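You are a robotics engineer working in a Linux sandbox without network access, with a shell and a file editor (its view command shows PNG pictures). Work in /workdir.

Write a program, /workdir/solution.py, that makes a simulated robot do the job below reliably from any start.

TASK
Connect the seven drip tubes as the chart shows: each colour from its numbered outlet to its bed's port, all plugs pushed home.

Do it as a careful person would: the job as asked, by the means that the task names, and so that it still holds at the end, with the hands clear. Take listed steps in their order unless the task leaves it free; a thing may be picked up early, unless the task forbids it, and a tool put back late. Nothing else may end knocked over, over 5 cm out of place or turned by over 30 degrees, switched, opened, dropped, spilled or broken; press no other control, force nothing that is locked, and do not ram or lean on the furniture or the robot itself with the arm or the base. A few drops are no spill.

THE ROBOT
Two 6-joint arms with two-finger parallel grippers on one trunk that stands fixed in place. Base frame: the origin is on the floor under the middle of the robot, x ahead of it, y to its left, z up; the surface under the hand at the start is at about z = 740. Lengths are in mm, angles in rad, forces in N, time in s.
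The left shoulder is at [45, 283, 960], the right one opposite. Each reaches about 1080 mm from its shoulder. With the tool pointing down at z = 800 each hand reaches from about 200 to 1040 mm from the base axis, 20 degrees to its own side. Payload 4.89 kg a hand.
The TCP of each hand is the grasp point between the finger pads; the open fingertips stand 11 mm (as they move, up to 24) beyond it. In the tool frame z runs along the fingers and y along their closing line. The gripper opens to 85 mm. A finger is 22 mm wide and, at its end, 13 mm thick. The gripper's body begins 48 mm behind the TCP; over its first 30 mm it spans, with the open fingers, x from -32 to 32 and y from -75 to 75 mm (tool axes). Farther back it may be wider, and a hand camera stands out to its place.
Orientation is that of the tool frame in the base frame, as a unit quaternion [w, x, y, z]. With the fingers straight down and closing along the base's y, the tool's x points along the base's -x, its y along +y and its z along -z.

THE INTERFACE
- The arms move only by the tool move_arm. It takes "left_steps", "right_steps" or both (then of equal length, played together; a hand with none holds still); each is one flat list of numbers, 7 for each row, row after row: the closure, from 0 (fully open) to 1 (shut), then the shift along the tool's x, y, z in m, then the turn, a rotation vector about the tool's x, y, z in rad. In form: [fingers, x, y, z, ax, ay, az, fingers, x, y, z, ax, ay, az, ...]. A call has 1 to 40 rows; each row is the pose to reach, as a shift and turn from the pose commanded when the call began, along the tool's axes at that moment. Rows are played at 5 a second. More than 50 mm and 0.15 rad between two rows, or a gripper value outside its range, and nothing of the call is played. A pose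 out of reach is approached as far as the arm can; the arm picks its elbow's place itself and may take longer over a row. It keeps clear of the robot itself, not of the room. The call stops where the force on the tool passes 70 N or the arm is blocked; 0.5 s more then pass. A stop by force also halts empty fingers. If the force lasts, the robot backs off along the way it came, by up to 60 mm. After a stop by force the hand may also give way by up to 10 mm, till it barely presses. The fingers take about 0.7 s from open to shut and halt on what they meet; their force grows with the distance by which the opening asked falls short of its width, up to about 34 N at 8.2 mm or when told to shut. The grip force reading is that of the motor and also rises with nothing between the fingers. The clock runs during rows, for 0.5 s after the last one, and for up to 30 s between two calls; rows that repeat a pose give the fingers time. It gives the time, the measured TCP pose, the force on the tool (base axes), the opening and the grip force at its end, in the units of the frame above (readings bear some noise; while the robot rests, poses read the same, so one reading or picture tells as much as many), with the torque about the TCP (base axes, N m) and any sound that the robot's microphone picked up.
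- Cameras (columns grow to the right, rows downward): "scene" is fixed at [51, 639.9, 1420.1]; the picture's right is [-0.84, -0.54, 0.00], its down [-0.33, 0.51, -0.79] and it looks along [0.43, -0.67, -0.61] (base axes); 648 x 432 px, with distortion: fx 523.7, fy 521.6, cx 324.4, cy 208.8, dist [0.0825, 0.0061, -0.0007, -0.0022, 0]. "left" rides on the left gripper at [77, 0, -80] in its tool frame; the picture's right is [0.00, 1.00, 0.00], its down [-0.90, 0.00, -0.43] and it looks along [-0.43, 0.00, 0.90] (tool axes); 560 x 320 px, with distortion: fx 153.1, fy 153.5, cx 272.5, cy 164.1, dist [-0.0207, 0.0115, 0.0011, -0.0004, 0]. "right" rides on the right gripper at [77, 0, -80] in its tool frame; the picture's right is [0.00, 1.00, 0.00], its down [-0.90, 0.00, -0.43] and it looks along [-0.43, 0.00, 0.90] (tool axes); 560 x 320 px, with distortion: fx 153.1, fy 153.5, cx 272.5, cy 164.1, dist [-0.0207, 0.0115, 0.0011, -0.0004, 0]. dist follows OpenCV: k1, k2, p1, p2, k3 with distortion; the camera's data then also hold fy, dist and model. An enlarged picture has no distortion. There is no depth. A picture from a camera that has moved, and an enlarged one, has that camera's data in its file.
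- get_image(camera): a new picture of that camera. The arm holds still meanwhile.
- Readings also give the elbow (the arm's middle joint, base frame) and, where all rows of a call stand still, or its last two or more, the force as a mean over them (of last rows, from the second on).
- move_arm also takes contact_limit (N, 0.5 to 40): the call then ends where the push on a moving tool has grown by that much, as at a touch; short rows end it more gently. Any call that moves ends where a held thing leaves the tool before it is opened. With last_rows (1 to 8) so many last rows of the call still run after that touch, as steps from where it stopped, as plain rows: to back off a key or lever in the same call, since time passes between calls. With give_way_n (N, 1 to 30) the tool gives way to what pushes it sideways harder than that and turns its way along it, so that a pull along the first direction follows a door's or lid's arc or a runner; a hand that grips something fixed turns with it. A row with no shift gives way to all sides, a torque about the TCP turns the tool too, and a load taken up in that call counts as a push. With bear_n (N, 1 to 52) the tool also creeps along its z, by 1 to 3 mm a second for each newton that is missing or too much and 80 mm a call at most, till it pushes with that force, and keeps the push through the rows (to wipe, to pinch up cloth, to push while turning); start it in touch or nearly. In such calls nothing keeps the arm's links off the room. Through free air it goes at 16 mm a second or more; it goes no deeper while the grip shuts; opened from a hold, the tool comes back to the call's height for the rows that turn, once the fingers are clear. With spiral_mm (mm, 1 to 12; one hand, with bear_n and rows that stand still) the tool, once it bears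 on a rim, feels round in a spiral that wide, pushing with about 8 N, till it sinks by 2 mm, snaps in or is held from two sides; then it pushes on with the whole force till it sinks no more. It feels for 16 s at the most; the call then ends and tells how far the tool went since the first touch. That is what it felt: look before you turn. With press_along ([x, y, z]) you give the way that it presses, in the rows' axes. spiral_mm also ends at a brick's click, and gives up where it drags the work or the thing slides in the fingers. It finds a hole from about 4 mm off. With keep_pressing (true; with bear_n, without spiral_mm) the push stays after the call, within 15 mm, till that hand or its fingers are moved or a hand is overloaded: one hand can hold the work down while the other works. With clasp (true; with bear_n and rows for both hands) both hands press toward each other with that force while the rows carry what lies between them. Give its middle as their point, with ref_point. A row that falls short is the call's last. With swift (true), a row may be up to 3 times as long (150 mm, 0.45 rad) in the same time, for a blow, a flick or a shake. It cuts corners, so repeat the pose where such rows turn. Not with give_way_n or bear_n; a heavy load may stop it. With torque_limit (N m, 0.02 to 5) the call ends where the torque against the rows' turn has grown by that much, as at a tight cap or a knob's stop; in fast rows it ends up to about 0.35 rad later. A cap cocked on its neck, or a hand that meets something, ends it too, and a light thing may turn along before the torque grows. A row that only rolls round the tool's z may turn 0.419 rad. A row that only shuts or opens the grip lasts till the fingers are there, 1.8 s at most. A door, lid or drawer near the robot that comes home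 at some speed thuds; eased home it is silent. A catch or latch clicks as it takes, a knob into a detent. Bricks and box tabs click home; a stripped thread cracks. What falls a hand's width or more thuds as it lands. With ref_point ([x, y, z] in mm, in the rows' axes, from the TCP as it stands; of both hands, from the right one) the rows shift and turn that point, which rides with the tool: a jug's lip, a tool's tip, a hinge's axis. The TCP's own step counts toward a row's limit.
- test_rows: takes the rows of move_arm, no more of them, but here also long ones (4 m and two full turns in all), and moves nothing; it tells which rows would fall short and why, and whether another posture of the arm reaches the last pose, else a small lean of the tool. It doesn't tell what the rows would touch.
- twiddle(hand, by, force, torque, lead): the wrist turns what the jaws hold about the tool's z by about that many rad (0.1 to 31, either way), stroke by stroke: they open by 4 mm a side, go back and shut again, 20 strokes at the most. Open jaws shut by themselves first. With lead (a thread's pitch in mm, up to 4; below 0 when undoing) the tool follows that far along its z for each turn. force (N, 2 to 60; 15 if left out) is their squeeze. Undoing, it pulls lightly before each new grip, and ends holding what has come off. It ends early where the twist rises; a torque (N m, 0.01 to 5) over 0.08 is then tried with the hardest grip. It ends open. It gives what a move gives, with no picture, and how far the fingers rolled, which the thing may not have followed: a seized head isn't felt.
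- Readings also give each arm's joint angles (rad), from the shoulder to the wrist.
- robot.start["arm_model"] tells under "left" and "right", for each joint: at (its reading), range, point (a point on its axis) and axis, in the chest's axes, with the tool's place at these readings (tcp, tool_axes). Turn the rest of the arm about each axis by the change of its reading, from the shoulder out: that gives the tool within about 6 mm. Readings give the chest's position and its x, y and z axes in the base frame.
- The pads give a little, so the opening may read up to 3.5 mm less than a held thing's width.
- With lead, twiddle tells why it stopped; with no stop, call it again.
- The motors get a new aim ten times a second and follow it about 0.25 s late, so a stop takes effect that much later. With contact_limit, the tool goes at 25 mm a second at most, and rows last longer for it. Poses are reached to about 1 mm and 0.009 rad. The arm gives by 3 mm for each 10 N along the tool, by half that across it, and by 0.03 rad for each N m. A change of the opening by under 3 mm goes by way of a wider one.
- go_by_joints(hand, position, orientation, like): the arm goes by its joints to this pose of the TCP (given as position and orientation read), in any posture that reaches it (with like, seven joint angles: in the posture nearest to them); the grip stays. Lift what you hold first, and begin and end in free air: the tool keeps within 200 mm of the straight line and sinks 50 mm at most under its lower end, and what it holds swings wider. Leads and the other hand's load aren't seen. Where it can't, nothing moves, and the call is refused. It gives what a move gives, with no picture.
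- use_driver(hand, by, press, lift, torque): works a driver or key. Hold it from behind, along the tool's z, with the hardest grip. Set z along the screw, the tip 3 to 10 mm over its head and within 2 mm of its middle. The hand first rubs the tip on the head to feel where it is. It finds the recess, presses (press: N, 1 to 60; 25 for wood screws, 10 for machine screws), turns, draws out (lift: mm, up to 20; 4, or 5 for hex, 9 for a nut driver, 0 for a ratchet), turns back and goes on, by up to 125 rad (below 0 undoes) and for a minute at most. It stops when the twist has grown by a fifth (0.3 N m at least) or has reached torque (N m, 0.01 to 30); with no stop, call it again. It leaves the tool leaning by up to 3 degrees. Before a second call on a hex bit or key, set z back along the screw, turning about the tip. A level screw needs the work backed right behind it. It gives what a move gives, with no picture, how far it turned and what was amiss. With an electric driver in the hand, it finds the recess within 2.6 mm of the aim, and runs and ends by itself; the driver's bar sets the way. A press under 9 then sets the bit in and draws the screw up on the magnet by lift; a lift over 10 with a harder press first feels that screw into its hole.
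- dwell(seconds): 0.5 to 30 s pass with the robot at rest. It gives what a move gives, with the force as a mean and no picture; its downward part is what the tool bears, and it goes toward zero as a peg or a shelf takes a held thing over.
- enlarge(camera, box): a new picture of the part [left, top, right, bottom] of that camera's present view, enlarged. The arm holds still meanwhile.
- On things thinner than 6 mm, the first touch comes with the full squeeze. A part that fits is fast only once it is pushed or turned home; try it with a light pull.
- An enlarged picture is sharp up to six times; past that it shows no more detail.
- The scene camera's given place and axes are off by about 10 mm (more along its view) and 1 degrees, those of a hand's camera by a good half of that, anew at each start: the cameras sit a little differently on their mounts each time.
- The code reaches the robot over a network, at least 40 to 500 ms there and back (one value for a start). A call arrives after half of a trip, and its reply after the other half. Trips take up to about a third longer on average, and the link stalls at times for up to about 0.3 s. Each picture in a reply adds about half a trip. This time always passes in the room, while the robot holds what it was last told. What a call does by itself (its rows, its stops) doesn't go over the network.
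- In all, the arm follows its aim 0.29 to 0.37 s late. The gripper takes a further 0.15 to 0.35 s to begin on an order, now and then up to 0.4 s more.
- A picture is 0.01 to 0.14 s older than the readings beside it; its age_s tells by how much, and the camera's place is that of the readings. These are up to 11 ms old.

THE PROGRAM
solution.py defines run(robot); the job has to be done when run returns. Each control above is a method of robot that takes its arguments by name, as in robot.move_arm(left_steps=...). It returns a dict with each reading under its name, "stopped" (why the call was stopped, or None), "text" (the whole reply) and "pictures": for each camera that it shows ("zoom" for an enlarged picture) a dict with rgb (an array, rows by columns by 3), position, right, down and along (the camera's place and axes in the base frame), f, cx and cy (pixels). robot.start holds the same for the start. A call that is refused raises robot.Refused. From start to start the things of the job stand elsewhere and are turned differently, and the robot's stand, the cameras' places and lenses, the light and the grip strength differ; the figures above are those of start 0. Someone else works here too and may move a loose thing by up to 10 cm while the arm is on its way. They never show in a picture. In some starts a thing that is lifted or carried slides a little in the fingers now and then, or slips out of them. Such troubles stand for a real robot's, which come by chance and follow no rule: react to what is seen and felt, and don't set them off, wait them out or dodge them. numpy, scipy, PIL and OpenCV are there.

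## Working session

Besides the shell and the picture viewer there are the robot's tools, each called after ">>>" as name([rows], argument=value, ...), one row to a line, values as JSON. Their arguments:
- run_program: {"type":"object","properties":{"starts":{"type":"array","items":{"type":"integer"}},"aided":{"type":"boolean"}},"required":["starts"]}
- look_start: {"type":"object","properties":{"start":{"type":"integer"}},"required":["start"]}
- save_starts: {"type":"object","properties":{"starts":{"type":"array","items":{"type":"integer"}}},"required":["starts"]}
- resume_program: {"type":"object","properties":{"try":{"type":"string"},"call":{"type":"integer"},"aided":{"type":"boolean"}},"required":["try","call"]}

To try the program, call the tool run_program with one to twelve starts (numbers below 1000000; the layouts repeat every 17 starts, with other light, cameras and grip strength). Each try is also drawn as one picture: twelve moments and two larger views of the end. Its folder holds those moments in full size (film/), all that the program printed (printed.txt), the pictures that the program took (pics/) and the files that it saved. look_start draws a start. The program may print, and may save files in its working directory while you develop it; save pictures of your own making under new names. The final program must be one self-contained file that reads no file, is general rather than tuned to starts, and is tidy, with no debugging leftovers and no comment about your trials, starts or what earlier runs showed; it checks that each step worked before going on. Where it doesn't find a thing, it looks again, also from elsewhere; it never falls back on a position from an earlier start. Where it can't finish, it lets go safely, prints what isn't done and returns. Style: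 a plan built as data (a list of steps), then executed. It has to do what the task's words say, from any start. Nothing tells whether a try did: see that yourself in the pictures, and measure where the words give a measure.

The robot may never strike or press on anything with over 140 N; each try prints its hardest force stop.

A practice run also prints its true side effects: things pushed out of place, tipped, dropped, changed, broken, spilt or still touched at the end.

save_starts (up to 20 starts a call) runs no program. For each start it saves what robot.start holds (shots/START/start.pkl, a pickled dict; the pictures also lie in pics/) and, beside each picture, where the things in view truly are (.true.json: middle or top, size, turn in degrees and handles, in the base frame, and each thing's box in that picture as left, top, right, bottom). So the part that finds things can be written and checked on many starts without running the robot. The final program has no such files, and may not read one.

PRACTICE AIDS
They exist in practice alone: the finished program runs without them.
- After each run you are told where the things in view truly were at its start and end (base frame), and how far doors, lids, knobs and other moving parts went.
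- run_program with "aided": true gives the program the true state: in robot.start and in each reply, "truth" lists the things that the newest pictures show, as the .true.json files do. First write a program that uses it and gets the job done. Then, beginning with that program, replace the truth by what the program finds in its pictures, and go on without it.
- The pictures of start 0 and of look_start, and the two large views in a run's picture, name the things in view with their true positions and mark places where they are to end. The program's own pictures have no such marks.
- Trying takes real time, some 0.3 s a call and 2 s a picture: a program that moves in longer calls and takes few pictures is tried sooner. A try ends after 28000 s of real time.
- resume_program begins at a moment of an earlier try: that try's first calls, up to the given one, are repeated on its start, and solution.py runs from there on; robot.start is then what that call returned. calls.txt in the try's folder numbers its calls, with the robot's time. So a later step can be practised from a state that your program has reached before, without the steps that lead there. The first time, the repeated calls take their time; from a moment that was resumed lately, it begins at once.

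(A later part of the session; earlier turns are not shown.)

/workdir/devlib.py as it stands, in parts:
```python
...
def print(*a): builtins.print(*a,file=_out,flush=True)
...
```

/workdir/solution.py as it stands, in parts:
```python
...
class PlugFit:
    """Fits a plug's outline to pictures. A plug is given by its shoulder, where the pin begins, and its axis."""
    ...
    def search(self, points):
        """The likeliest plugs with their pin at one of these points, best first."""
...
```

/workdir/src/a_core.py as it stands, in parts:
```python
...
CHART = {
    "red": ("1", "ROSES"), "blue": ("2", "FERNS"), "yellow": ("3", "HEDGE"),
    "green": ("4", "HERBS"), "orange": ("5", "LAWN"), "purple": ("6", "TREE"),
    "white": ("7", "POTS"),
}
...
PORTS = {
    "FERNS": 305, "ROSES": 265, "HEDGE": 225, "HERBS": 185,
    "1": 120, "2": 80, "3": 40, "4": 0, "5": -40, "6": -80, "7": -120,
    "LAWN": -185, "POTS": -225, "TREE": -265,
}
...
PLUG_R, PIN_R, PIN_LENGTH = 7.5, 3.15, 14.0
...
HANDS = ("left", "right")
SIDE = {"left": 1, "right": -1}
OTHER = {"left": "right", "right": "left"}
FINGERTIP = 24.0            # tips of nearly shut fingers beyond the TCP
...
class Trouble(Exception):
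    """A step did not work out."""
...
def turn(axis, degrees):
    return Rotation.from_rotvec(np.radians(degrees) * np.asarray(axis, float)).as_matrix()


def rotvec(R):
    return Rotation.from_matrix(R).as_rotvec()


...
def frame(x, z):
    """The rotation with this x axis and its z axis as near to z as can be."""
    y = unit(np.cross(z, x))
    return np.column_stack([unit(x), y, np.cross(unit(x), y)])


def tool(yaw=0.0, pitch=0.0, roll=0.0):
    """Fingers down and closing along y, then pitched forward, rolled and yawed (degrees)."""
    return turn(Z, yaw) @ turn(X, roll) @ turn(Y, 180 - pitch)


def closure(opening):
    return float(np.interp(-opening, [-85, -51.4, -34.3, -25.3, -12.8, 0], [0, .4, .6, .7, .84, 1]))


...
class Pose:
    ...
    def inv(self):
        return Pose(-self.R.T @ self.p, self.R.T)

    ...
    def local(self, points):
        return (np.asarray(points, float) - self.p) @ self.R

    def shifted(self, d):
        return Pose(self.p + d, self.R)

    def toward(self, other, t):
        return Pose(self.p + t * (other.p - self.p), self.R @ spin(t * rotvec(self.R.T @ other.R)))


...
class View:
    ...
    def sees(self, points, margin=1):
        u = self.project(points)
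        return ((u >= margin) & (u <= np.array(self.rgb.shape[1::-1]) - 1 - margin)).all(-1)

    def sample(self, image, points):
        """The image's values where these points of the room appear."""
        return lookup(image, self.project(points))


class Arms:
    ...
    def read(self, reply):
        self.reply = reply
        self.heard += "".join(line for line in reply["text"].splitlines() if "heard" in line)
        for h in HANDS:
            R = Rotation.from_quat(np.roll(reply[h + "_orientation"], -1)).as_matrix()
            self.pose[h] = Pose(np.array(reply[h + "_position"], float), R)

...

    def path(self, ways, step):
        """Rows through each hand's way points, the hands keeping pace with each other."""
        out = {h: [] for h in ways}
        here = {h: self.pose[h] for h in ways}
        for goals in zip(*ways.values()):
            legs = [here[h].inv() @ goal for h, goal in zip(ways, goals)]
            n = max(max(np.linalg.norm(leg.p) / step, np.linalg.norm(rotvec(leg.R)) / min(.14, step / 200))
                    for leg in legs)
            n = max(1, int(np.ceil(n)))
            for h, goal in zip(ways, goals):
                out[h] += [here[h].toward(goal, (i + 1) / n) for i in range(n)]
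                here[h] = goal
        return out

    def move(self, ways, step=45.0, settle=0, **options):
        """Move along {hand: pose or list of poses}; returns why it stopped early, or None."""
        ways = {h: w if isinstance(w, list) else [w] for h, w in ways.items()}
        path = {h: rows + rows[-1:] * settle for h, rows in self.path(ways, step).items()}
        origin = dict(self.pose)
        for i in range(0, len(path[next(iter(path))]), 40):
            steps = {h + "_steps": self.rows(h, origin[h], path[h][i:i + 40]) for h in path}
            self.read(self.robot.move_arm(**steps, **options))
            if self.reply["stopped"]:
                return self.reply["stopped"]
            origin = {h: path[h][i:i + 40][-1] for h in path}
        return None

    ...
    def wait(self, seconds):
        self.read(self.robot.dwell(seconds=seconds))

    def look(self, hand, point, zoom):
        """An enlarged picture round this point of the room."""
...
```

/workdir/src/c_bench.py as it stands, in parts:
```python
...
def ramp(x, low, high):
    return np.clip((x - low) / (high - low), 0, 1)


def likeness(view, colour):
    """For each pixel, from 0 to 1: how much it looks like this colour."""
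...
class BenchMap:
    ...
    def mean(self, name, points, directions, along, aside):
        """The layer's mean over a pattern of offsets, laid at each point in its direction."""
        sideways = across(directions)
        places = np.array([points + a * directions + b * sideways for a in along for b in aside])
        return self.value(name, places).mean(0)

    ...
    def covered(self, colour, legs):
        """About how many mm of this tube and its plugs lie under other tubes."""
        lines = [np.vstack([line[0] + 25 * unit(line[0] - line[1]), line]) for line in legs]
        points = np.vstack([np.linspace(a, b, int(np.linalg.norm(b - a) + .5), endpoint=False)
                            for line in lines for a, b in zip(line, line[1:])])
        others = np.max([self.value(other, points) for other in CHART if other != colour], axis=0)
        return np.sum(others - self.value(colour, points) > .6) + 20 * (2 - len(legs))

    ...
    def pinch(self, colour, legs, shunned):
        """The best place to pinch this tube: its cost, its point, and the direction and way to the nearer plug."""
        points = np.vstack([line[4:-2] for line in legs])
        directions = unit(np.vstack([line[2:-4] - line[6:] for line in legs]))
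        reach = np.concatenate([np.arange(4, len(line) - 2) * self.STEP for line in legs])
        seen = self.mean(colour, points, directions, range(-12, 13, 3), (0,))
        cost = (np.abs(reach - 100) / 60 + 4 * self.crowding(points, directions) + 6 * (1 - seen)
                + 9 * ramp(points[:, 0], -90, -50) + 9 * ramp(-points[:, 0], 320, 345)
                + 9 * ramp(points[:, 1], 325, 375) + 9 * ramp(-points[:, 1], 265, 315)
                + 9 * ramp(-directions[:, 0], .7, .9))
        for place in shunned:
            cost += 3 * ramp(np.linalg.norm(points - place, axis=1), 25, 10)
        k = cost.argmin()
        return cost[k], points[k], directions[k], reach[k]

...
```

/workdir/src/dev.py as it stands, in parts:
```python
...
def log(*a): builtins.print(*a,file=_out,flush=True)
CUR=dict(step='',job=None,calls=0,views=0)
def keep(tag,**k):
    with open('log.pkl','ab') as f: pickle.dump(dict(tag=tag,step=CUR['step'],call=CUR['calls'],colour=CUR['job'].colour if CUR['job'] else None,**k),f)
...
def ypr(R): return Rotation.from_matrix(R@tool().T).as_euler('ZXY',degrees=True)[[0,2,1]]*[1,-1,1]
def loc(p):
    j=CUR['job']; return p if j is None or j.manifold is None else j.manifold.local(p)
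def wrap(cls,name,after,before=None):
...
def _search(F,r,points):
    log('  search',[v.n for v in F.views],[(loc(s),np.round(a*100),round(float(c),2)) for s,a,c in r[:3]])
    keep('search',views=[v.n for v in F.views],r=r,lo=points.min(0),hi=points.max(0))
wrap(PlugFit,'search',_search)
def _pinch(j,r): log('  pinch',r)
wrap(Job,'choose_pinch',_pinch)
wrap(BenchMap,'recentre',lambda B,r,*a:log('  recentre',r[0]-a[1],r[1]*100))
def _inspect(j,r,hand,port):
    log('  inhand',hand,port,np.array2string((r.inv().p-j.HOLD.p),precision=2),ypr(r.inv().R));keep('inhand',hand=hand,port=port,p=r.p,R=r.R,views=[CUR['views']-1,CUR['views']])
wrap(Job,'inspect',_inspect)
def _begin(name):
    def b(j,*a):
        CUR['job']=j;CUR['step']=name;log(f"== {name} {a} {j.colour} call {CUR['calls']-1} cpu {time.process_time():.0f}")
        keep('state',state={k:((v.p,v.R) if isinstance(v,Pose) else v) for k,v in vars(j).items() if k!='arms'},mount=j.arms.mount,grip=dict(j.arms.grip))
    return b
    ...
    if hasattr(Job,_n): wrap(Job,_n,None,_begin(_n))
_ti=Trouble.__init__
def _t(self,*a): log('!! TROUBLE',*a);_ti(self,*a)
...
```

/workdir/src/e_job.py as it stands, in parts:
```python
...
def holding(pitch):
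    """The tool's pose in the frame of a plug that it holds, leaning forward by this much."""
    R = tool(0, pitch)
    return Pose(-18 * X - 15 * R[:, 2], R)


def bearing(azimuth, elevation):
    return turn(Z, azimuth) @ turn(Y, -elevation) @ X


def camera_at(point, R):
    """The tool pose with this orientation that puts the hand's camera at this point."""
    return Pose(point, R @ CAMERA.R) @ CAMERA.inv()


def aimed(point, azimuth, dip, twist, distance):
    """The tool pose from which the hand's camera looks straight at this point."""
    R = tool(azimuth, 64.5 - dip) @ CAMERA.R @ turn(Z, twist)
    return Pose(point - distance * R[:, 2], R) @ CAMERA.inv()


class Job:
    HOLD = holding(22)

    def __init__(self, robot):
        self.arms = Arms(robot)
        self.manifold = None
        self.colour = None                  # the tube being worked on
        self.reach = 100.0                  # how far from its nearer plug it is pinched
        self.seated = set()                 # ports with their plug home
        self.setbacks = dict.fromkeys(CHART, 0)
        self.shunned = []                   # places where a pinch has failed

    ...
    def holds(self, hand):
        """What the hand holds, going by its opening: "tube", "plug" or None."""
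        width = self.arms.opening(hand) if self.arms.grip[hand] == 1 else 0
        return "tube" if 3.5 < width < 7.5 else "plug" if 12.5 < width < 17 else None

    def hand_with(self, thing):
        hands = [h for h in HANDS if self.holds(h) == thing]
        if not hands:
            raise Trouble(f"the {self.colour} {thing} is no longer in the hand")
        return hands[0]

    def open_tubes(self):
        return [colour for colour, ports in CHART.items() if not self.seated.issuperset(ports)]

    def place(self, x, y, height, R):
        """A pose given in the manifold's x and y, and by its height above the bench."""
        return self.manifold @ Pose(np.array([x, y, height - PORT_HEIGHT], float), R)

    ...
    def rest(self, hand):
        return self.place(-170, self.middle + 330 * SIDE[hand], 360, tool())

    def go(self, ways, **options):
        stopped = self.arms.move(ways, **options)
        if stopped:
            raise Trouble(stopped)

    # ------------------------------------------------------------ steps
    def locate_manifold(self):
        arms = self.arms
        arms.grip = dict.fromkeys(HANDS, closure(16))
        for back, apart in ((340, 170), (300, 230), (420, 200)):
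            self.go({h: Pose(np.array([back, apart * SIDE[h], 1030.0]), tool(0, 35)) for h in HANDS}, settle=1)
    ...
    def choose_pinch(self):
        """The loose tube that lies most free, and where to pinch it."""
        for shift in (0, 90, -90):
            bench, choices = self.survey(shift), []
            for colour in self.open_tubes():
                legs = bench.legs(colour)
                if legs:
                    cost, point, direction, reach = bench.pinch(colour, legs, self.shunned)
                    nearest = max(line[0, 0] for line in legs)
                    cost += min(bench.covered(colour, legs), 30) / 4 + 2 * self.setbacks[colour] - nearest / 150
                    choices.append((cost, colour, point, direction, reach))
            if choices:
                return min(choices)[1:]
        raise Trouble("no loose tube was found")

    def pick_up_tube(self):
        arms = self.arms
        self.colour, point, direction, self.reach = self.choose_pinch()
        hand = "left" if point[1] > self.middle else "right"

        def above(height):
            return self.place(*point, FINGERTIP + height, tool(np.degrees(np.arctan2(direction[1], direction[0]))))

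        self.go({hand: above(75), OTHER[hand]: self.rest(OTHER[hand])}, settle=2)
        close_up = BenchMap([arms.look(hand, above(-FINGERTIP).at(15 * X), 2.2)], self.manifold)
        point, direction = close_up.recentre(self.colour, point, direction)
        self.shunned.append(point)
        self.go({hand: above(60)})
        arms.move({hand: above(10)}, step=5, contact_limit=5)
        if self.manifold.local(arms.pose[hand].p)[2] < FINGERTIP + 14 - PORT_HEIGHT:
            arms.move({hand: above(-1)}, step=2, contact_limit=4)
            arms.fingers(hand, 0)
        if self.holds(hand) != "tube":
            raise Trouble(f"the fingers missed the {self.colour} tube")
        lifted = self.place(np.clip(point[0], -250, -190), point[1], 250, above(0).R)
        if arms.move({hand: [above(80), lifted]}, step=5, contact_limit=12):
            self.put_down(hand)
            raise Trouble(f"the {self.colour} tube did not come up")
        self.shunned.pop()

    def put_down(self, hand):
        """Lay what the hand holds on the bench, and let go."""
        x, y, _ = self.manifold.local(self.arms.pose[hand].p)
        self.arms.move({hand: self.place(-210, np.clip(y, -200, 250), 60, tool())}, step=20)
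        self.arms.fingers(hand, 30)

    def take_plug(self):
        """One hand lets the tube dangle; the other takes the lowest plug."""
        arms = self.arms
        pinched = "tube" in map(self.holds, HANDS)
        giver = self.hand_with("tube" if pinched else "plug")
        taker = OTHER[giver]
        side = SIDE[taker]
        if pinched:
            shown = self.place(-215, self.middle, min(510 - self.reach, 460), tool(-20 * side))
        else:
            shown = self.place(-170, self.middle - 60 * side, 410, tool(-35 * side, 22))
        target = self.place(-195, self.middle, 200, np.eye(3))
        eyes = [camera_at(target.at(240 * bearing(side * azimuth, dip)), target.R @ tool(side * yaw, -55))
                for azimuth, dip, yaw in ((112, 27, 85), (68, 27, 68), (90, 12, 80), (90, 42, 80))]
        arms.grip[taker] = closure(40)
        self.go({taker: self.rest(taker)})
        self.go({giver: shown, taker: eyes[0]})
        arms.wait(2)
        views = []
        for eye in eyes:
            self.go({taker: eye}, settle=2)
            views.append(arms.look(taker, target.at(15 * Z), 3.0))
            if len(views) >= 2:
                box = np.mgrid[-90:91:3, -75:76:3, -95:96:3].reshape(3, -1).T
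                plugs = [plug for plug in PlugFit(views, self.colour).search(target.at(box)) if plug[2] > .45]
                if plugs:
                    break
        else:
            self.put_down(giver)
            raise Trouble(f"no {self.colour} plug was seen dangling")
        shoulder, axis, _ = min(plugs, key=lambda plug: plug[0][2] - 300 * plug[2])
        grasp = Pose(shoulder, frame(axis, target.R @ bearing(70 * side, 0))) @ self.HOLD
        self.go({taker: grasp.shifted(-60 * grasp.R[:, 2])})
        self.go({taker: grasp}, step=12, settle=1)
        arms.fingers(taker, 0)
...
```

>>> resume_program(try="017_start4", call=42, aided=true)

```text
start 4: the program crashed; ended at 76 s after 1 calls; force stops 0; side effects: dt green tube is still touched; picture: runs/019_start4/film.png
truly, at the start (base frame, mm): red drip tube middle [409.0, 183.0, 744.0]; red plug middle [504.0, 147.0, 747.0], turned -97.0 degrees; red plug middle [510.0, 195.0, 747.0], turned -97.0 degrees; blue drip tube middle [422.0, -193.0, 744.0]; blue plug middle [516.0, -151.0, 747.0], turned -52.0 degrees; blue plug middle [479.0, -106.0, 747.0], turned -47.0 degrees; yellow drip tube middle [237.0, 234.0, 744.0]; yellow plug middle [315.0, 166.0, 747.0], turned -116.0 degrees; yellow plug middle [340.0, 225.0, 747.0], turned -110.0 degrees; green drip tube middle [424.0, 72.0, 744.0]; green plug middle [522.0, 45.0, 747.0], turned -92.0 degrees; green plug middle [524.0, 93.0, 747.0], turned -92.0 degrees; orange drip tube middle [402.0, -259.0, 746.0]; orange plug middle [488.0, -308.0, 748.0], turned -133.0 degrees; orange plug middle [470.0, -334.0, 747.0], turned -125.0 degrees; purple drip tube middle [249.0, -361.0, 744.0]
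truly, at the end (base frame, mm): red drip tube middle [409.0, 184.0, 744.0]; red plug middle [504.0, 148.0, 747.0], turned -97.0 degrees; red plug middle [510.0, 195.0, 747.0], turned -97.0 degrees; blue drip tube middle [422.0, -193.0, 744.0]; blue plug middle [516.0, -151.0, 747.0], turned -52.0 degrees; blue plug middle [479.0, -106.0, 747.0], turned -47.0 degrees; yellow drip tube middle [237.0, 234.0, 744.0]; yellow plug middle [315.0, 166.0, 747.0], turned -116.0 degrees; yellow plug middle [340.0, 225.0, 747.0], turned -110.0 degrees; green drip tube middle [313.0, 2.0, 1079.0]; green plug middle [330.0, 28.0, 949.0], turned -166.0 degrees; green plug middle [426.0, 30.0, 1101.0], turned 166.0 degrees; orange drip tube middle [402.0, -259.0, 746.0]; orange plug middle [488.0, -308.0, 748.0], turned -133.0 degrees; orange plug middle [470.0, -334.0, 747.0], turned -125.0 degrees; purple drip tube middle [249.0, -361.0, 744.0]
Traceback (most recent call last):
  File "solution.py", line 883, in run
    log(r['clock'],[t['centre'] for t in r['truth'] if t['name']=='green plug'])
        ~^^^^^^^^^
KeyError: 'clock'
```

```bash
cd /workdir && ls -d runs/019*; cat runs/019*/out.txt | paste - - | cut -c1-160
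```

```text
runs/019_start4
```

```bash
cd /workdir && cat > e5.py <<'E'
def run(robot):
    robot.get_image(camera='right')
    for i in range(36):
        r=robot.dwell(seconds=.5 if i%9<8 else 2)
        log(r['clock'],[t['centre'] for t in r['truth'] if t['name']=='green plug'][:1])
E
cat src/[a-e]_*.py src/dev.py e5.py > solution.py
```

```text
(no output)
```

>>> resume_program(try="017_start4", call=42, aided=true)

```text
start 4: the program ran to its end; ended at 127 s after 37 calls; force stops 0; side effects: dt green tube is still touched; picture: runs/020_start4/film.png
truly, at the start (base frame, mm): red drip tube middle [409.0, 183.0, 744.0]; red plug middle [504.0, 147.0, 747.0], turned -97.0 degrees; red plug middle [510.0, 195.0, 747.0], turned -97.0 degrees; blue drip tube middle [422.0, -193.0, 744.0]; blue plug middle [516.0, -151.0, 747.0], turned -52.0 degrees; blue plug middle [479.0, -106.0, 747.0], turned -47.0 degrees; yellow drip tube middle [237.0, 234.0, 744.0]; yellow plug middle [315.0, 166.0, 747.0], turned -116.0 degrees; yellow plug middle [340.0, 225.0, 747.0], turned -110.0 degrees; green drip tube middle [424.0, 72.0, 744.0]; green plug middle [522.0, 45.0, 747.0], turned -92.0 degrees; green plug middle [524.0, 93.0, 747.0], turned -92.0 degrees; orange drip tube middle [402.0, -259.0, 746.0]; orange plug middle [488.0, -308.0, 748.0], turned -133.0 degrees; orange plug middle [470.0, -334.0, 747.0], turned -125.0 degrees; purple drip tube middle [249.0, -361.0, 744.0]
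truly, at the end (base frame, mm): red drip tube middle [409.0, 184.0, 744.0]; red plug middle [504.0, 148.0, 747.0], turned -97.0 degrees; red plug middle [510.0, 195.0, 747.0], turned -97.0 degrees; blue drip tube middle [422.0, -193.0, 744.0]; blue plug middle [516.0, -151.0, 747.0], turned -52.0 degrees; blue plug middle [479.0, -106.0, 747.0], turned -47.0 degrees; yellow drip tube middle [237.0, 234.0, 744.0]; yellow plug middle [315.0, 166.0, 747.0], turned -116.0 degrees; yellow plug middle [340.0, 225.0, 747.0], turned -110.0 degrees; green drip tube middle [315.0, -3.0, 1079.0]; green plug middle [338.0, 7.0, 947.0], turned -165.0 degrees; green plug middle [427.0, 30.0, 1101.0], turned -179.0 degrees; orange drip tube middle [402.0, -259.0, 746.0]; orange plug middle [488.0, -308.0, 748.0], turned -133.0 degrees; orange plug middle [470.0, -334.0, 747.0], turned -125.0 degrees; purple drip tube middle [249.0, -361.0, 744.0]
```

```bash
cd /workdir && cat runs/020*/out.txt | paste - - - | cut -c1-160
```

```text
77.5 [[326.0, 27.0, 947.0]]	78.7 [[340.0, 6.0, 947.0]]	80.0 [[343.0, -9.0, 947.0]]
81.2 [[337.0, 10.0, 947.0]]	82.5 [[334.0, 16.0, 947.0]]	83.8 [[341.0, -2.0, 947.0]]
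85.0 [[336.0, 11.0, 947.0]]	86.3 [[336.0, 11.0, 947.0]]	89.0 [[336.0, 11.0, 947.0]]
90.3 [[339.0, 3.0, 947.0]]	91.5 [[338.0, 7.0, 947.0]]	92.7 [[337.0, 10.0, 947.0]]
94.0 [[339.0, 5.0, 947.0]]	95.2 [[338.0, 7.0, 947.0]]	96.5 [[338.0, 8.0, 947.0]]
97.7 [[338.0, 7.0, 947.0]]	99.0 [[338.0, 7.0, 947.0]]	101.7 [[338.0, 7.0, 947.0]]
102.9 [[338.0, 7.0, 947.0]]	104.2 [[338.0, 7.0, 947.0]]	105.5 [[338.0, 7.0, 947.0]]
106.7 [[338.0, 7.0, 947.0]]	107.9 [[338.0, 7.0, 947.0]]	109.2 [[338.0, 7.0, 947.0]]
110.4 [[338.0, 7.0, 947.0]]	111.7 [[338.0, 7.0, 947.0]]	114.4 [[338.0, 7.0, 947.0]]
115.7 [[338.0, 7.0, 947.0]]	117.0 [[338.0, 7.0, 947.0]]	118.2 [[338.0, 7.0, 947.0]]
119.5 [[338.0, 7.0, 947.0]]	120.7 [[338.0, 7.0, 947.0]]	121.9 [[338.0, 7.0, 947.0]]
123.2 [[338.0, 7.0, 947.0]]	124.4 [[338.0, 7.0, 947.0]]	127.2 [[338.0, 7.0, 947.0]]
```

```bash
cd /workdir && python - <<'E'
s=open('src/a_core.py').read()
s=s.replace('''    def path(self, ways, step):''','''    def path(self, ways, step, eased):''')
s=s.replace('''            n = max(1, int(np.ceil(n)))
            for h, goal in zip(ways, goals):
                out[h] += [here[h].toward(goal, (i + 1) / n) for i in range(n)]
''','''            shares = np.linspace(0, 1, int(n * (1.6 if eased else 1)) + 2)[1:]
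            for h, goal in zip(ways, goals):
                out[h] += [here[h].toward(goal, np.sin(t * np.pi / 2) ** 2 if eased else t) for t in shares]
''')
s=s.replace("def move(self, ways, step=45.0, settle=0, **options):","def move(self, ways, step=45.0, settle=0, eased=False, **options):")
s=s.replace("self.path(ways, step).items()","self.path(ways, step, eased).items()")
open('src/a_core.py','w').write(s)
s=open('src/c_bench.py').read()
s=s.replace("9 * ramp(-directions[:, 0], .7, .9))","20 * ramp(-directions[:, 0], .55, .8))")
open('src/c_bench.py','w').write(s)

s=open('src/e_job.py').read()
s=s.replace('''class Job:
    HOLD = holding(22)
''','''def hand_for(colour, port):
    """Each hand serves the tube's end on its own side."""
    return "left" if PORTS[port] == max(PORTS[p] for p in CHART[colour]) else "right"


class Job:
    HOLD = holding(22)
    PATIENCE = 8                            # setbacks after which a tube is left alone
''')
i=s.index('    def open_tubes(self)');j=s.index('    def place(self')
s=s[:i]+'''    def ends_seated(self, colour):
        return len(self.seated.intersection(CHART[colour]))

    def open_tubes(self):
        return [colour for colour in CHART if self.ends_seated(colour) < 2 and self.setbacks[colour] < self.PATIENCE]

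'''+s[j:]
s=s.replace('''            raise Trouble(stopped)

''','''            raise Trouble(stopped)
        for hand, way in ways.items():
            miss = self.arms.pose[hand].inv() @ (way[-1] if isinstance(way, list) else way)
            if np.linalg.norm(miss.p) > 15 or np.linalg.norm(rotvec(miss.R)) > .1:
                raise Trouble(f"the {hand} hand fell short of its goal")

''')
s=s.replace('''            for colour in self.open_tubes():
                legs = bench.legs(colour)
''','''            for colour in self.open_tubes():
                legs = [] if self.ends_seated(colour) else bench.legs(colour)
''')
s=s.replace('''        self.colour, point, direction, self.reach = self.choose_pinch()
''','''        self.colour = None
        self.colour, point, direction, self.reach = self.choose_pinch()
''')
i=s.index('    def put_down(self')
s=s[:i]+'''    def put_down(self, hand):
        """Lay what the hand holds on the bench, and let go."""
        y = self.manifold.local(self.arms.pose[hand].p)[1]
        self.arms.move({hand: self.place(-200, np.clip(y, -200, 250), 60, tool())}, step=20)
        self.arms.fingers(hand, 30)

    def find_dangling(self, hand, target):
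        """Look from three sides for a plug hanging near the target; returns the pose to grasp it, or None."""
        side = SIDE[hand]
        box = target.at(np.mgrid[-90:91:3, -75:76:3, -95:96:3].reshape(3, -1).T)
        for least, distance, dip in ((.6, 240, 27), (.54, 270, 20), (.48, 300, 33)):
            views = []
            for azimuth, drop, yaw in ((112, 0, 85), (90, 12, 78), (68, 0, 68)):
                eye = target.at(distance * bearing(side * azimuth, dip - drop))
                self.go({hand: camera_at(eye, target.R @ tool(side * yaw, -55))}, settle=2)
                views.append(self.arms.look(hand, target.p, 2.8))
            choices = []
            for shoulder, axis, score in PlugFit(views, self.colour).search(box):
                grasp = Pose(shoulder, frame(axis, target.R @ bearing(70 * side, 0))) @ self.HOLD
                x, _, z = target.local(shoulder)
                if score > least and grasp.R[2, 2] < .1 and z > -85:        # the arm must stay clear of the bench
                    choices.append((x + z - 500 * score, grasp))
            if choices:
                return min(choices, key=lambda choice: choice[0])[1]
        return None

    def side_by_side(self):
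        self.go({h: self.place(-180, self.middle + 100 * SIDE[h], 260, tool(0, 22)) for h in HANDS})

    def take_plug(self):
        """One hand lets the tube dangle; the other takes the plug that hangs lowest."""
        arms = self.arms
        pinched = "tube" in map(self.holds, HANDS)
        giver = self.hand_with("tube" if pinched else "plug")
        taker = OTHER[giver]
        side = SIDE[taker]
        if pinched:
            shown = self.place(-215, self.middle, min(525 - self.reach, 480), tool(-20 * side))
        else:
            shown = self.place(-180, self.middle - 70 * side, 450, tool(-35 * side, 22))
        arms.grip[taker] = closure(40)
        self.go({taker: self.rest(taker)})
        self.go({giver: shown}, step=30, eased=True)
        arms.wait(10 if pinched else 2)                 # the swinging dies down
        grasp = self.find_dangling(taker, self.place(-195, self.middle, 225, np.eye(3)))
        if grasp is None:
            self.put_down(giver)
            raise Trouble(f"no {self.colour} plug was seen dangling")
        self.go({taker: grasp.shifted(-60 * grasp.R[:, 2])})
        self.go({taker: grasp}, step=12, settle=1)
        arms.fingers(taker, 0)
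        if self.holds(taker) != "plug":
            arms.fingers(taker, 40)
            self.go({taker: grasp.shifted(-80 * grasp.R[:, 2])})
            raise Trouble(f"the fingers missed the {self.colour} plug")
        if pinched:
            arms.fingers(giver, 30)
            self.go({giver: shown.shifted(40 * Z)})
        else:
            self.side_by_side()

    def inspect(self, hand, port):
        """Bring the plug before its port; the other hand's camera tells the tool's pose in the plug's frame."""
        arms, other = self.arms, OTHER[hand]
        plug = self.place(-75, PORTS[port], 115, turn(Z, -20 * SIDE[hand]))
        for back, height in ((-75, 115), (-60, 160)):
            beside = self.place(back, PORTS[port] - 200 * SIDE[hand], height, turn(Z, 20 * SIDE[hand]))
            self.go({hand: plug @ self.HOLD, other: beside @ self.HOLD}, step=35, settle=3)
            if self.holds(hand) != "plug":
                raise Trouble(f"the {self.colour} plug has slipped out")
            view = arms.look(other, plug.p, 6)
            fingers = arms.look(hand, plug.p, 6).tool
            seen, score = PlugFit([view], self.colour).held(fingers, fingers @ self.HOLD.inv())
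            hold = seen.inv() @ fingers
            if score > .5 and 5 < np.degrees(np.arcsin(hold.R[0, 2])) < 40 and hold.at([-11, 0, FINGERTIP])[0] < 5:
                return hold
        if self.holds(other):
            self.side_by_side()
        arms.fingers(hand, 30)
        raise Trouble(f"the {self.colour} plug lies badly in the fingers")

    def plug_in(self, end):
        arms = self.arms
        port = CHART[self.colour][end == "bed"]
        hand = hand_for(self.colour, port)
        socket = self.port(port, hand)

        def at(depth, up=0.0, aside=0.0):
            """The tool's pose with the pin's tip this deep in the port."""
            return socket.shifted(self.manifold.R @ [depth - PIN_LENGTH, aside, up]) @ hold

        def depth():
            return socket.local((arms.pose[hand] @ hold.inv()).p)[0] + PIN_LENGTH

        for nudge in ((0, 0), (0, 0), (1, 0), (-1, 0), (0, 1), (0, -1)):
            hold = self.inspect(hand, port)
            self.go({hand: [at(-14, 65), at(-12)]}, step=15)
            self.go({hand: at(-6)}, step=4, settle=2)
            arms.look(hand, socket.p, 6)                # a picture gives the tool's pose most exactly
            arms.heard = ""
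            arms.move({hand: [at(-3, *nudge), at(5, *nudge)]}, step=.8, contact_limit=9)
            if depth() > 1.2:
                arms.move({hand: at(PIN_LENGTH + 4, *nudge)}, step=1.5, contact_limit=20)
            if depth() > 6 and self.holds(hand) == "plug":
                break
            self.go({hand: [at(-14), at(-14, 65)]}, step=15)
        else:
            raise Trouble(f"the {self.colour} plug does not find port {port}")
        for _ in range(2):
            arms.look(hand, socket.p, 6)
            if "snap" in arms.heard and depth() > PIN_LENGTH - 1.5:
                break
            stuck = min(depth(), PIN_LENGTH)            # the fingers may touch the port: grip farther back
            arms.fingers(hand, 22)
            hold = self.HOLD.shifted(-4 * X)
            self.go({hand: at(stuck)}, step=3)
            arms.fingers(hand, 0)
            arms.move({hand: at(PIN_LENGTH + 6)}, step=1.5, contact_limit=22)
        if "snap" not in arms.heard:
            self.go({hand: [at(-14), at(-14, 65)]}, step=5)
            raise Trouble(f"the {self.colour} plug did not snap into port {port}")
        self.seated.add(port)
        arms.fingers(hand, 24)
        self.go({hand: [at(PIN_LENGTH - 3, 25), at(-30, 65)]}, step=15)

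    def unplug(self, colour):
        """Pull out a tube's one seated plug, so that its loose end can be let dangle again."""
        self.colour = colour
        port, = self.seated.intersection(CHART[colour])
        hand = hand_for(colour, port)
        grasp = self.port(port, hand) @ self.HOLD.shifted(-X)
        above = grasp.shifted(self.manifold.R @ [-5, 0, 65])
        self.arms.grip[hand] = closure(26)
        self.go({h: self.rest(h) for h in HANDS})
        self.go({hand: above})
        self.go({hand: grasp.shifted(20 * Z)}, step=10)
        self.arms.move({hand: grasp}, step=3, contact_limit=8)
        self.arms.fingers(hand, 0)
        if self.holds(hand) == "plug":
            self.go({hand: grasp.shifted(self.manifold.R @ [-30, 0, 0])}, step=3)
            if self.holds(hand) != "plug":
                raise Trouble(f"the {colour} plug did not come out of port {port}")
        self.seated.remove(port)
        self.hand_with("plug")
        self.go({hand: [above.shifted(-25 * X), self.place(-180, PORTS[port], 250, tool(0, 22))]}, step=20)

    def check_plugs(self):
        """See that each port taken for done bears a plug of its colour."""
        tops = np.mgrid[-20:-2:2, -2:3:2, 7:8].reshape(3, -1).T
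        unseen = {port: colour for colour, ports in CHART.items() for port in ports if port in self.seated}
        aims = {"left": self.manifold.at(170 * Y), "right": self.manifold.at(-130 * Y)}
        for dip, distance in ((70, 300), (50, 280), (85, 330)):
            if unseen:
                self.go({h: aimed(aims[h], 0, dip, 0, distance) for h in HANDS}, settle=2)
                for view in [self.arms.look(h, aims[h], 2.8) for h in HANDS]:
                    for port, colour in list(unseen.items()):
                        top = self.manifold.at(tops + PORTS[port] * Y)
                        if view.sees(top).all() and view.sample(likeness(view, colour), top).mean() > .6:
                            del unseen[port]
        if unseen:
            self.seated -= set(unseen)
            self.colour = next(iter(unseen.values()))
            raise Trouble("no plug is seen in port " + ", ".join(unseen))

    def park(self):
        self.go({h: self.rest(h) for h in HANDS})

    # ------------------------------------------------------------ after a setback
    def recover(self, giving_up):
        """Let go of what is of no use in the hands, and bring them clear of the bench and the ports."""
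        if self.manifold is None:
            return
        plugged = self.colour and self.ends_seated(self.colour)
        for hand in HANDS:
            held = self.holds(hand)
            if held and giving_up and not plugged and not self.holds(OTHER[hand]):
                self.put_down(hand)
            elif giving_up or not held or (held == "tube" and (plugged or self.holds(OTHER[hand]))):
                self.arms.fingers(hand, 24)
            pose = self.arms.pose[hand]
            x, _, z = self.manifold.local(pose.p)
            if z < 70:
                back = pose.shifted(self.manifold.R @ [-25 * (x > -50 and self.holds(hand) == "plug"), 0, 0])
                self.arms.move({hand: [back, back.shifted((80 - z) * Z)]}, step=15)


# ---------------------------------------------------------------- the plan
TUBE_STEPS = [("pick_up_tube",), ("take_plug",), ("take_plug",), ("plug_in", "bed"), ("plug_in", "outlet")]
MOST_SETBACKS = 30


def build_plan(job):
    """The steps that remain, given what is plugged in and what the hands hold."""
    plan = [] if job.manifold else [("locate_manifold",)]
    held = [job.holds(hand) for hand in HANDS]
    for colour in sorted(job.open_tubes(), key=lambda colour: colour != job.colour):
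        if colour == job.colour and any(held):
            plan += TUBE_STEPS[1 + held.count("plug") + 2 * job.ends_seated(colour):]
        elif job.ends_seated(colour):
            plan += [("unplug", colour), *TUBE_STEPS[2:]]
        else:
            plan += TUBE_STEPS
    return plan + [("check_plugs",), ("park",)]


def execute(job, plan, errors):
    """Carry out the steps in turn; returns whether all of them worked."""
    for name, *arguments in plan:
        try:
            getattr(job, name)(*arguments)
        except errors as error:
            print(f"{name}: {error}")
            return False
    return True


def run(robot):
    job, errors = Job(robot), (Trouble, robot.Refused)
    while not execute(job, build_plan(job), errors):
        for colour in [job.colour] if job.colour else job.open_tubes():
            job.setbacks[colour] += 1 if job.colour else 3
        job.recover(giving_up=job.colour not in job.open_tubes())
        if not job.open_tubes():
            execute(job, [("park",)] if job.manifold else [], errors)
            break
    for colour, (outlet, bed) in CHART.items():
        if job.ends_seated(colour) < 2:
            print(f"Not done: the {colour} tube from outlet {outlet} to {bed}.")
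'''
s=s.replace("MOST_SETBACKS = 30\n","")
open('src/e_job.py','w').write(s)

s=open('src/dev.py').read()
i=s.index('def _inspect');j=s.index('def _begin')
s=s[:i]+'''def _held(F,r,fingers,expected):
    H=r[0].inv()@fingers
    log('  inhand',F.views[0].n,np.array2string(H.p-Job.HOLD.p,precision=2),ypr(H.R)[1].round(1),round(float(r[1]),2));keep('inhand',hand=OTHER[F.views[0].hand],p=H.inv().p,R=H.inv().R,views=[CUR['views']-1,CUR['views']])
wrap(PlugFit,'held',_held)
'''+s[j:]
s=s.replace('''    log('  search',[v.n for v in F.views],[(loc(s),np.round(a*100),round(float(c),2)) for s,a,c in r[:3]])''','''    o=[x for x in r if np.linalg.norm(x[0]-20*x[1]-r[0][0]+20*r[0][1])>5]
    log('  search',F.views[0].n,loc(r[0][0]),np.round(r[0][1]*100),round(float(r[0][2]),2),'next',[round(float(x[2]),2) for x in o[:2]])''')
s=s.replace("def _pinch(j,r): log('  pinch',r)","def _pinch(j,r): log('  pinch',r[0],r[1],r[2],r[3],'views to',CUR['views'])")
s=s.replace("_ti=Trouble.__init__","""def _bp(B,r,colour,legs,sh): log('   option',colour,len(legs),'cov',B.covered(colour,legs),'cost',round(r[0],1),r[1],r[3])
wrap(BenchMap,'pinch',_bp)
_ti=Trouble.__init__""")
open('src/dev.py','w').write(s)
E
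cat > mk.sh <<'E'
cat src/[a-e]_*.py src/dev.py $1 > solution.py; python -c "import ast;ast.parse(open('/workdir/solution.py').read())"
E
sh mk.sh
```

```text
(no output)
```

>>> run_program(starts=[0,3,5,2])

```text
start 0: the program ran to its end; ended at 1198 s after 498 calls; force stops 1, the hardest at 97 N; side effects: dt green tube is still touched; dt green tube a does not stay where it was left; picture: runs/021_start0/film.png
truly, at the start (base frame, mm): red drip tube middle [416.0, 104.0, 744.0]; red plug middle [517.0, 88.0, 747.0], turned -85.0 degrees; red plug middle [513.0, 136.0, 747.0], turned -85.0 degrees; blue drip tube middle [385.0, -27.0, 744.0]; blue plug middle [489.0, -44.0, 747.0], turned -85.0 degrees; blue plug middle [474.0, 27.0, 747.0], turned -74.0 degrees; yellow drip tube middle [390.0, 308.0, 744.0]; yellow plug middle [488.0, 294.0, 747.0], turned -91.0 degrees; yellow plug middle [489.0, 342.0, 747.0], turned -91.0 degrees; green drip tube middle [391.0, 175.0, 744.0]; green plug middle [493.0, 184.0, 747.0], turned -71.0 degrees; green plug middle [478.0, 229.0, 747.0], turned -72.0 degrees; orange drip tube middle [268.0, -189.0, 744.0]; orange plug middle [369.0, -176.0, 747.0], turned -96.0 degrees; orange plug middle [364.0, -223.0, 747.0], turned -96.0 degrees; purple drip tube middle [405.0, -137.0, 744.0]
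truly, at the end (base frame, mm): red drip tube middle [440.0, 162.0, 785.0]; red plug middle [533.0, 235.0, 790.0], turned 91.0 degrees; red plug middle [533.0, 90.0, 790.0], turned 90.0 degrees; blue drip tube middle [453.0, 163.0, 792.0]; blue plug middle [533.0, 50.0, 790.0], turned -91.0 degrees; blue plug middle [533.0, 274.0, 790.0], turned -88.0 degrees; yellow drip tube middle [445.0, 106.0, 790.0]; yellow plug middle [533.0, 195.0, 790.0], turned 91.0 degrees; yellow plug middle [533.0, 10.0, 790.0], turned 89.0 degrees; green drip tube middle [285.0, -79.0, 910.0]; green plug middle [281.0, -108.0, 798.0], turned -156.0 degrees; green plug middle [337.0, -49.0, 836.0], turned -145.0 degrees; orange drip tube middle [440.0, -143.0, 789.0]; orange plug middle [533.0, -215.0, 790.0], turned 89.0 degrees; orange plug middle [533.0, -70.0, 790.0], turned 90.0 degrees; purple drip tube middle [446.0, -203.0, 780.0]
pick_up_tube: the fingers missed the orange tube
take_plug: the left hand fell short of its goal
plug_in: the left hand fell short of its goal
plug_in: the left hand fell short of its goal
plug_in: the left hand fell short of its goal
plug_in: the left hand fell short of its goal
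plug_in: the left hand fell short of its goal
plug_in: the left hand fell short of its goal
plug_in: the left hand fell short of its goal
park: the left hand fell short of its goal
Not done: the green tube from outlet 4 to HERBS.

start 3: the program ran to its end; ended at 1689 s after 723 calls; force stops 0; side effects: none; picture: runs/021_start3/film.png
truly, at the start (base frame, mm): red drip tube middle [450.0, 127.0, 744.0]; red plug middle [530.0, 58.0, 747.0], turned -102.0 degrees; red plug middle [539.0, 105.0, 747.0], turned -101.0 degrees; blue drip tube middle [336.0, 32.0, 744.0]; blue plug middle [408.0, -43.0, 752.0], turned -122.0 degrees; blue plug middle [437.0, 13.0, 747.0], turned -116.0 degrees; yellow drip tube middle [388.0, 259.0, 744.0]; yellow plug middle [480.0, 216.0, 747.0], turned -101.0 degrees; yellow plug middle [490.0, 263.0, 747.0], turned -101.0 degrees; green drip tube middle [450.0, 250.0, 755.0]; green plug middle [401.0, 167.0, 752.0], turned -41.0 degrees; green plug middle [424.0, 158.0, 753.0], turned -7.0 degrees; orange drip tube middle [471.0, -193.0, 744.0]; orange plug middle [535.0, -114.0, 747.0], turned -53.0 degrees; orange plug middle [563.0, -152.0, 747.0], turned -52.0 degrees; purple drip tube middle [364.0, -245.0, 745.0]
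truly, at the end (base frame, mm): red drip tube middle [494.0, 175.0, 797.0]; red plug middle [583.0, 90.0, 790.0], turned -90.0 degrees; red plug middle [583.0, 235.0, 790.0], turned -88.0 degrees; blue drip tube middle [504.0, 164.0, 779.0]; blue plug middle [583.0, 50.0, 790.0], turned -91.0 degrees; blue plug middle [583.0, 275.0, 790.0], turned -88.0 degrees; yellow drip tube middle [495.0, 104.0, 782.0]; yellow plug middle [583.0, 10.0, 790.0], turned -90.0 degrees; yellow plug middle [583.0, 195.0, 790.0], turned -89.0 degrees; green drip tube middle [497.0, 64.0, 774.0]; green plug middle [583.0, -30.0, 790.0], turned -91.0 degrees; green plug middle [583.0, 155.0, 790.0], turned -89.0 degrees; orange drip tube middle [490.0, -142.0, 788.0]; orange plug middle [583.0, -214.0, 790.0], turned 88.0 degrees; orange plug middle [583.0, -70.0, 790.0], turned 90.0 degrees; purple drip tube middle [486.0, -174.0, 758.0]
take_plug: no white plug was seen dangling
pick_up_tube: the orange tube did not come up
take_plug: no white plug was seen dangling
take_plug: no white plug was seen dangling
pick_up_tube: the white tube is no longer where it was seen
pick_up_tube: the fingers missed the white tube
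take_plug: no white plug was seen dangling
take_plug: no white plug was seen dangling
take_plug: no white plug was seen dangling
Not done: the white tube from outlet 7 to POTS.

start 5: the program ran to its end; ended at 1258 s after 489 calls; force stops 0; side effects: none; picture: runs/021_start5/film.png
truly, at the start (base frame, mm): red drip tube middle [510.0, 278.0, 744.0]; red plug middle [610.0, 257.0, 747.0], turned -88.0 degrees; red plug middle [609.0, 305.0, 747.0], turned -88.0 degrees; blue drip tube middle [482.0, 115.0, 750.0]; blue plug middle [553.0, 51.0, 748.0], turned 39.0 degrees; blue plug middle [571.0, 75.0, 748.0], turned 73.0 degrees; yellow drip tube middle [546.0, 378.0, 744.0]; yellow plug middle [640.0, 383.0, 747.0], turned -87.0 degrees; yellow plug middle [638.0, 431.0, 747.0], turned -87.0 degrees; green drip tube middle [483.0, 120.0, 746.0]; green plug middle [581.0, 163.0, 747.0], turned -51.0 degrees; green plug middle [523.0, 218.0, 748.0], turned -38.0 degrees; orange drip tube middle [521.0, -133.0, 747.0]; orange plug middle [585.0, -52.0, 747.0], turned -56.0 degrees; orange plug middle [611.0, -92.0, 747.0], turned -56.0 degrees; purple drip tube middle [475.0, -231.0, 744.0]
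truly, at the end (base frame, mm): red drip tube middle [540.0, 214.0, 786.0]; red plug middle [633.0, 140.0, 790.0], turned -90.0 degrees; red plug middle [633.0, 285.0, 790.0], turned -89.0 degrees; blue drip tube middle [553.0, 212.0, 790.0]; blue plug middle [633.0, 324.0, 790.0], turned 92.0 degrees; blue plug middle [633.0, 100.0, 790.0], turned 89.0 degrees; yellow drip tube middle [546.0, 158.0, 784.0]; yellow plug middle [633.0, 245.0, 790.0], turned 92.0 degrees; yellow plug middle [633.0, 60.0, 790.0], turned 89.0 degrees; green drip tube middle [545.0, 116.0, 788.0]; green plug middle [633.0, 20.0, 790.0], turned -90.0 degrees; green plug middle [633.0, 205.0, 790.0], turned -89.0 degrees; orange drip tube middle [541.0, -99.0, 782.0]; orange plug middle [633.0, -20.0, 790.0], turned -90.0 degrees; orange plug middle [633.0, -165.0, 790.0], turned -91.0 degrees; purple drip tube middle [545.0, -153.0, 790.0]

start 2: the program ran to its end; ended at 1199 s after 549 calls; force stops 0; side effects: none; picture: runs/021_start2/film.png
truly, at the start (base frame, mm): red drip tube middle [477.0, 174.0, 744.0]; red plug middle [570.0, 134.0, 747.0], turned -99.0 degrees; red plug middle [578.0, 181.0, 747.0], turned -99.0 degrees; blue drip tube middle [498.0, -157.0, 744.0]; blue plug middle [581.0, -217.0, 747.0], turned -112.0 degrees; blue plug middle [599.0, -173.0, 747.0], turned -112.0 degrees; yellow drip tube middle [340.0, 169.0, 745.0]; yellow plug middle [447.0, 177.0, 748.0], turned -70.0 degrees; yellow plug middle [406.0, 256.0, 747.0], turned -52.0 degrees; green drip tube middle [380.0, 55.0, 744.0]; green plug middle [475.0, 17.0, 747.0], turned -98.0 degrees; green plug middle [481.0, 65.0, 747.0], turned -98.0 degrees; orange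 drip tube middle [508.0, -260.0, 744.0]; orange plug middle [609.0, -271.0, 747.0], turned -110.0 degrees; orange plug middle [593.0, -316.0, 747.0], turned -110.0 degrees; purple drip tube middle [320.0, -281.0, 744.0]
truly, at the end (base frame, mm): red drip tube middle [540.0, 114.0, 784.0]; red plug middle [633.0, 40.0, 790.0], turned -90.0 degrees; red plug middle [633.0, 185.0, 790.0], turned -89.0 degrees; blue drip tube middle [552.0, 112.0, 790.0]; blue plug middle [633.0, 0.0, 790.0], turned -91.0 degrees; blue plug middle [633.0, 225.0, 790.0], turned -88.0 degrees; yellow drip tube middle [545.0, 54.0, 781.0]; yellow plug middle [633.0, -40.0, 790.0], turned -90.0 degrees; yellow plug middle [633.0, 145.0, 790.0], turned -89.0 degrees; green drip tube middle [546.0, 13.0, 779.0]; green plug middle [633.0, 105.0, 790.0], turned 91.0 degrees; green plug middle [633.0, -80.0, 790.0], turned 90.0 degrees; orange drip tube middle [541.0, -194.0, 782.0]; orange plug middle [633.0, -265.0, 790.0], turned 89.0 degrees; orange plug middle [633.0, -120.0, 790.0], turned 90.0 degrees; purple drip tube middle [545.0, -252.0, 792.0]
```

```bash
cd /workdir; cat > sm.sh <<'E'
grep -n -E "^== (pick|unplug|check|park)|TROUBLE|pinch|search|inhand|blocked|passed|pop|thud" runs/$1/out.txt | sed 's/views to//; s/(array//; s/  */ /g' | cut -c1-${2:-130}
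E
sh sm.sh 021_start0 | head -70
```

```text
20:== pick_up_tube () None call 27 cpu 12
30: pinch red [-134.6 108.3] [1. 0.1] 95.0 22
45: search 24 [-192.8 34. 170.4] [ 37. 12. -92.] 0.76 next []
57: search 27 [-191.7 30.5 173.7] [ 45. -16. -88.] 0.73 next []
68: inhand 30 [ 1.3 0. -0.33] 20.8 0.77
82: inhand 34 [2.1 0. 2.86] 21.1 0.78
91:== pick_up_tube () red call 89 cpu 37
100: pinch yellow [-168.5 309.7] [1. 0.2] 100.0 41
115: search 43 [-187.3 36.8 164.9] [ 49. 18. -85.] 0.69 next [0.55]
127: search 46 [-185.7 30.2 178.7] [ 42. -9. -90.] 0.72 next []
138: inhand 49 [-0.02 0. 3.42] 21.4 0.76
152: inhand 53 [ 0.37 -0. 0.42] 20.8 0.77
161:== pick_up_tube () yellow call 151 cpu 58
169: pinch purple [-182.3 -109.3] [ 0.8 -0.6] 120.0 60
184: search 62 [-178. 13.8 146.2] [ 33. -17. -93.] 0.69 next [0.34]
196: search 65 [-183.7 27.5 175.8] [ 43. 17. -89.] 0.71 next []
207: inhand 68 [-1.96 -0. 1.17] 19.8 0.73
221: inhand 72 [-2.14 -0. -2.53] 21.6 0.74
230:== pick_up_tube () purple call 213 cpu 78
237: pinch orange [-293.6 -184. ] [ 1. -0.1] 100.0 79
243:!! TROUBLE the fingers missed the orange tube
247:== pick_up_tube () orange call 225 cpu 83
254: pinch white [-149.8 -59.7] [ 0.9 -0.3] 20.0 84
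269: search 86 [-141.9 35.8 132.4] [ 42. -76. -49.] 0.43 next [0.42, 0.41]
273: search 89 [-143. 64.3 119.2] [ 68. -59. -43.] 0.47 next [0.41, 0.41]
277: search 92 [-239.3 35.6 199.6] [ 37. -22. -90.] 0.64 next [0.43]
281: #263 t=630.1 r [-215.4 30.3 431.6] err [0. 0. 0.] 0.0 F [0.1, 0.7, 1.4] op 29.9 heard: thud
289: search 95 [-199.1 25.2 169.2] [ 45. 9. -89.] 0.67 next [0.39]
300: inhand 98 [-0.58 0. 0.17] 21.1 0.67
314: inhand 102 [3.59 0. 1.17] 20.6 0.73
323:== pick_up_tube () white call 299 cpu 119
329: pinch blue [-147. -26.2] [1. 0.2] 80.0 109
344: search 111 [-208.6 24.8 184.4] [ 36. -16. -92.] 0.5 next [0.46, 0.4]
348: search 114 [-267.4 -16.2 44.4] [ 28. -84. -47.] 0.17 next [0.13, 0.07]
352: search 117 [-208.3 24.2 184.1] [ 35. -18. -92.] 0.72 next []
364: search 120 [-191.5 27.2 170.3] [ 42. 17. -89.] 0.72 next []
375: inhand 123 [ 2.81 -0. 1.37] 20.1 0.73
389: inhand 127 [1.53 0. 1.45] 20.2 0.77
398:== pick_up_tube () blue call 373 cpu 157
403: pinch orange [-288.9 -129.7] [ 1. -0.1] 100.0 134
418: search 136 [-190.3 22. 167.3] [ 37. -11. -92.] 0.78 next []
430: search 139 [-187.5 31.2 179. ] [ 45. 16. -88.] 0.76 next []
441: inhand 142 [-0.24 -0. -0.56] 21.2 0.63
455: inhand 146 [-0.51 0. 0.62] 20.7 0.74
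464:== pick_up_tube () orange call 435 cpu 177
468: pinch green [-208.5 207.1] [0.7 0.8] 135.0 153
483: search 155 [-207.9 18.2 138.2] [ 27. -20. -94.] 0.45 next [0.31]
487: search 158 [-217.5 46.3 135.6] [ 13. 22. -97.] 0.49 next [0.34, 0.34]
491: search 161 [-109.3 64. 206.6] [ 51. 16. -85.] 0.59 next []
503: search 164 [-272.2 -49.9 153.8] [ 13. -44. -89.] 0.66 next []
509:!! TROUBLE the left hand fell short of its goal
513:!! TROUBLE the left hand fell short of its goal
517:!! TROUBLE the left hand fell short of its goal
521:!! TROUBLE the left hand fell short of its goal
525:!! TROUBLE the left hand fell short of its goal
529:!! TROUBLE the left hand fell short of its goal
533:!! TROUBLE the left hand fell short of its goal
537:!! TROUBLE the left hand fell short of its goal
539: #496 t=1194.1 r [-186.7 -29.3 91. ] err [13.3 6. 81. ] 3.4 F [1.3, 0.4, 10.4] op 14.5 stopped in row 14 (left hand): the forc
541:== park () green call 497 cpu 206
544:!! TROUBLE the left hand fell short of its goal
```

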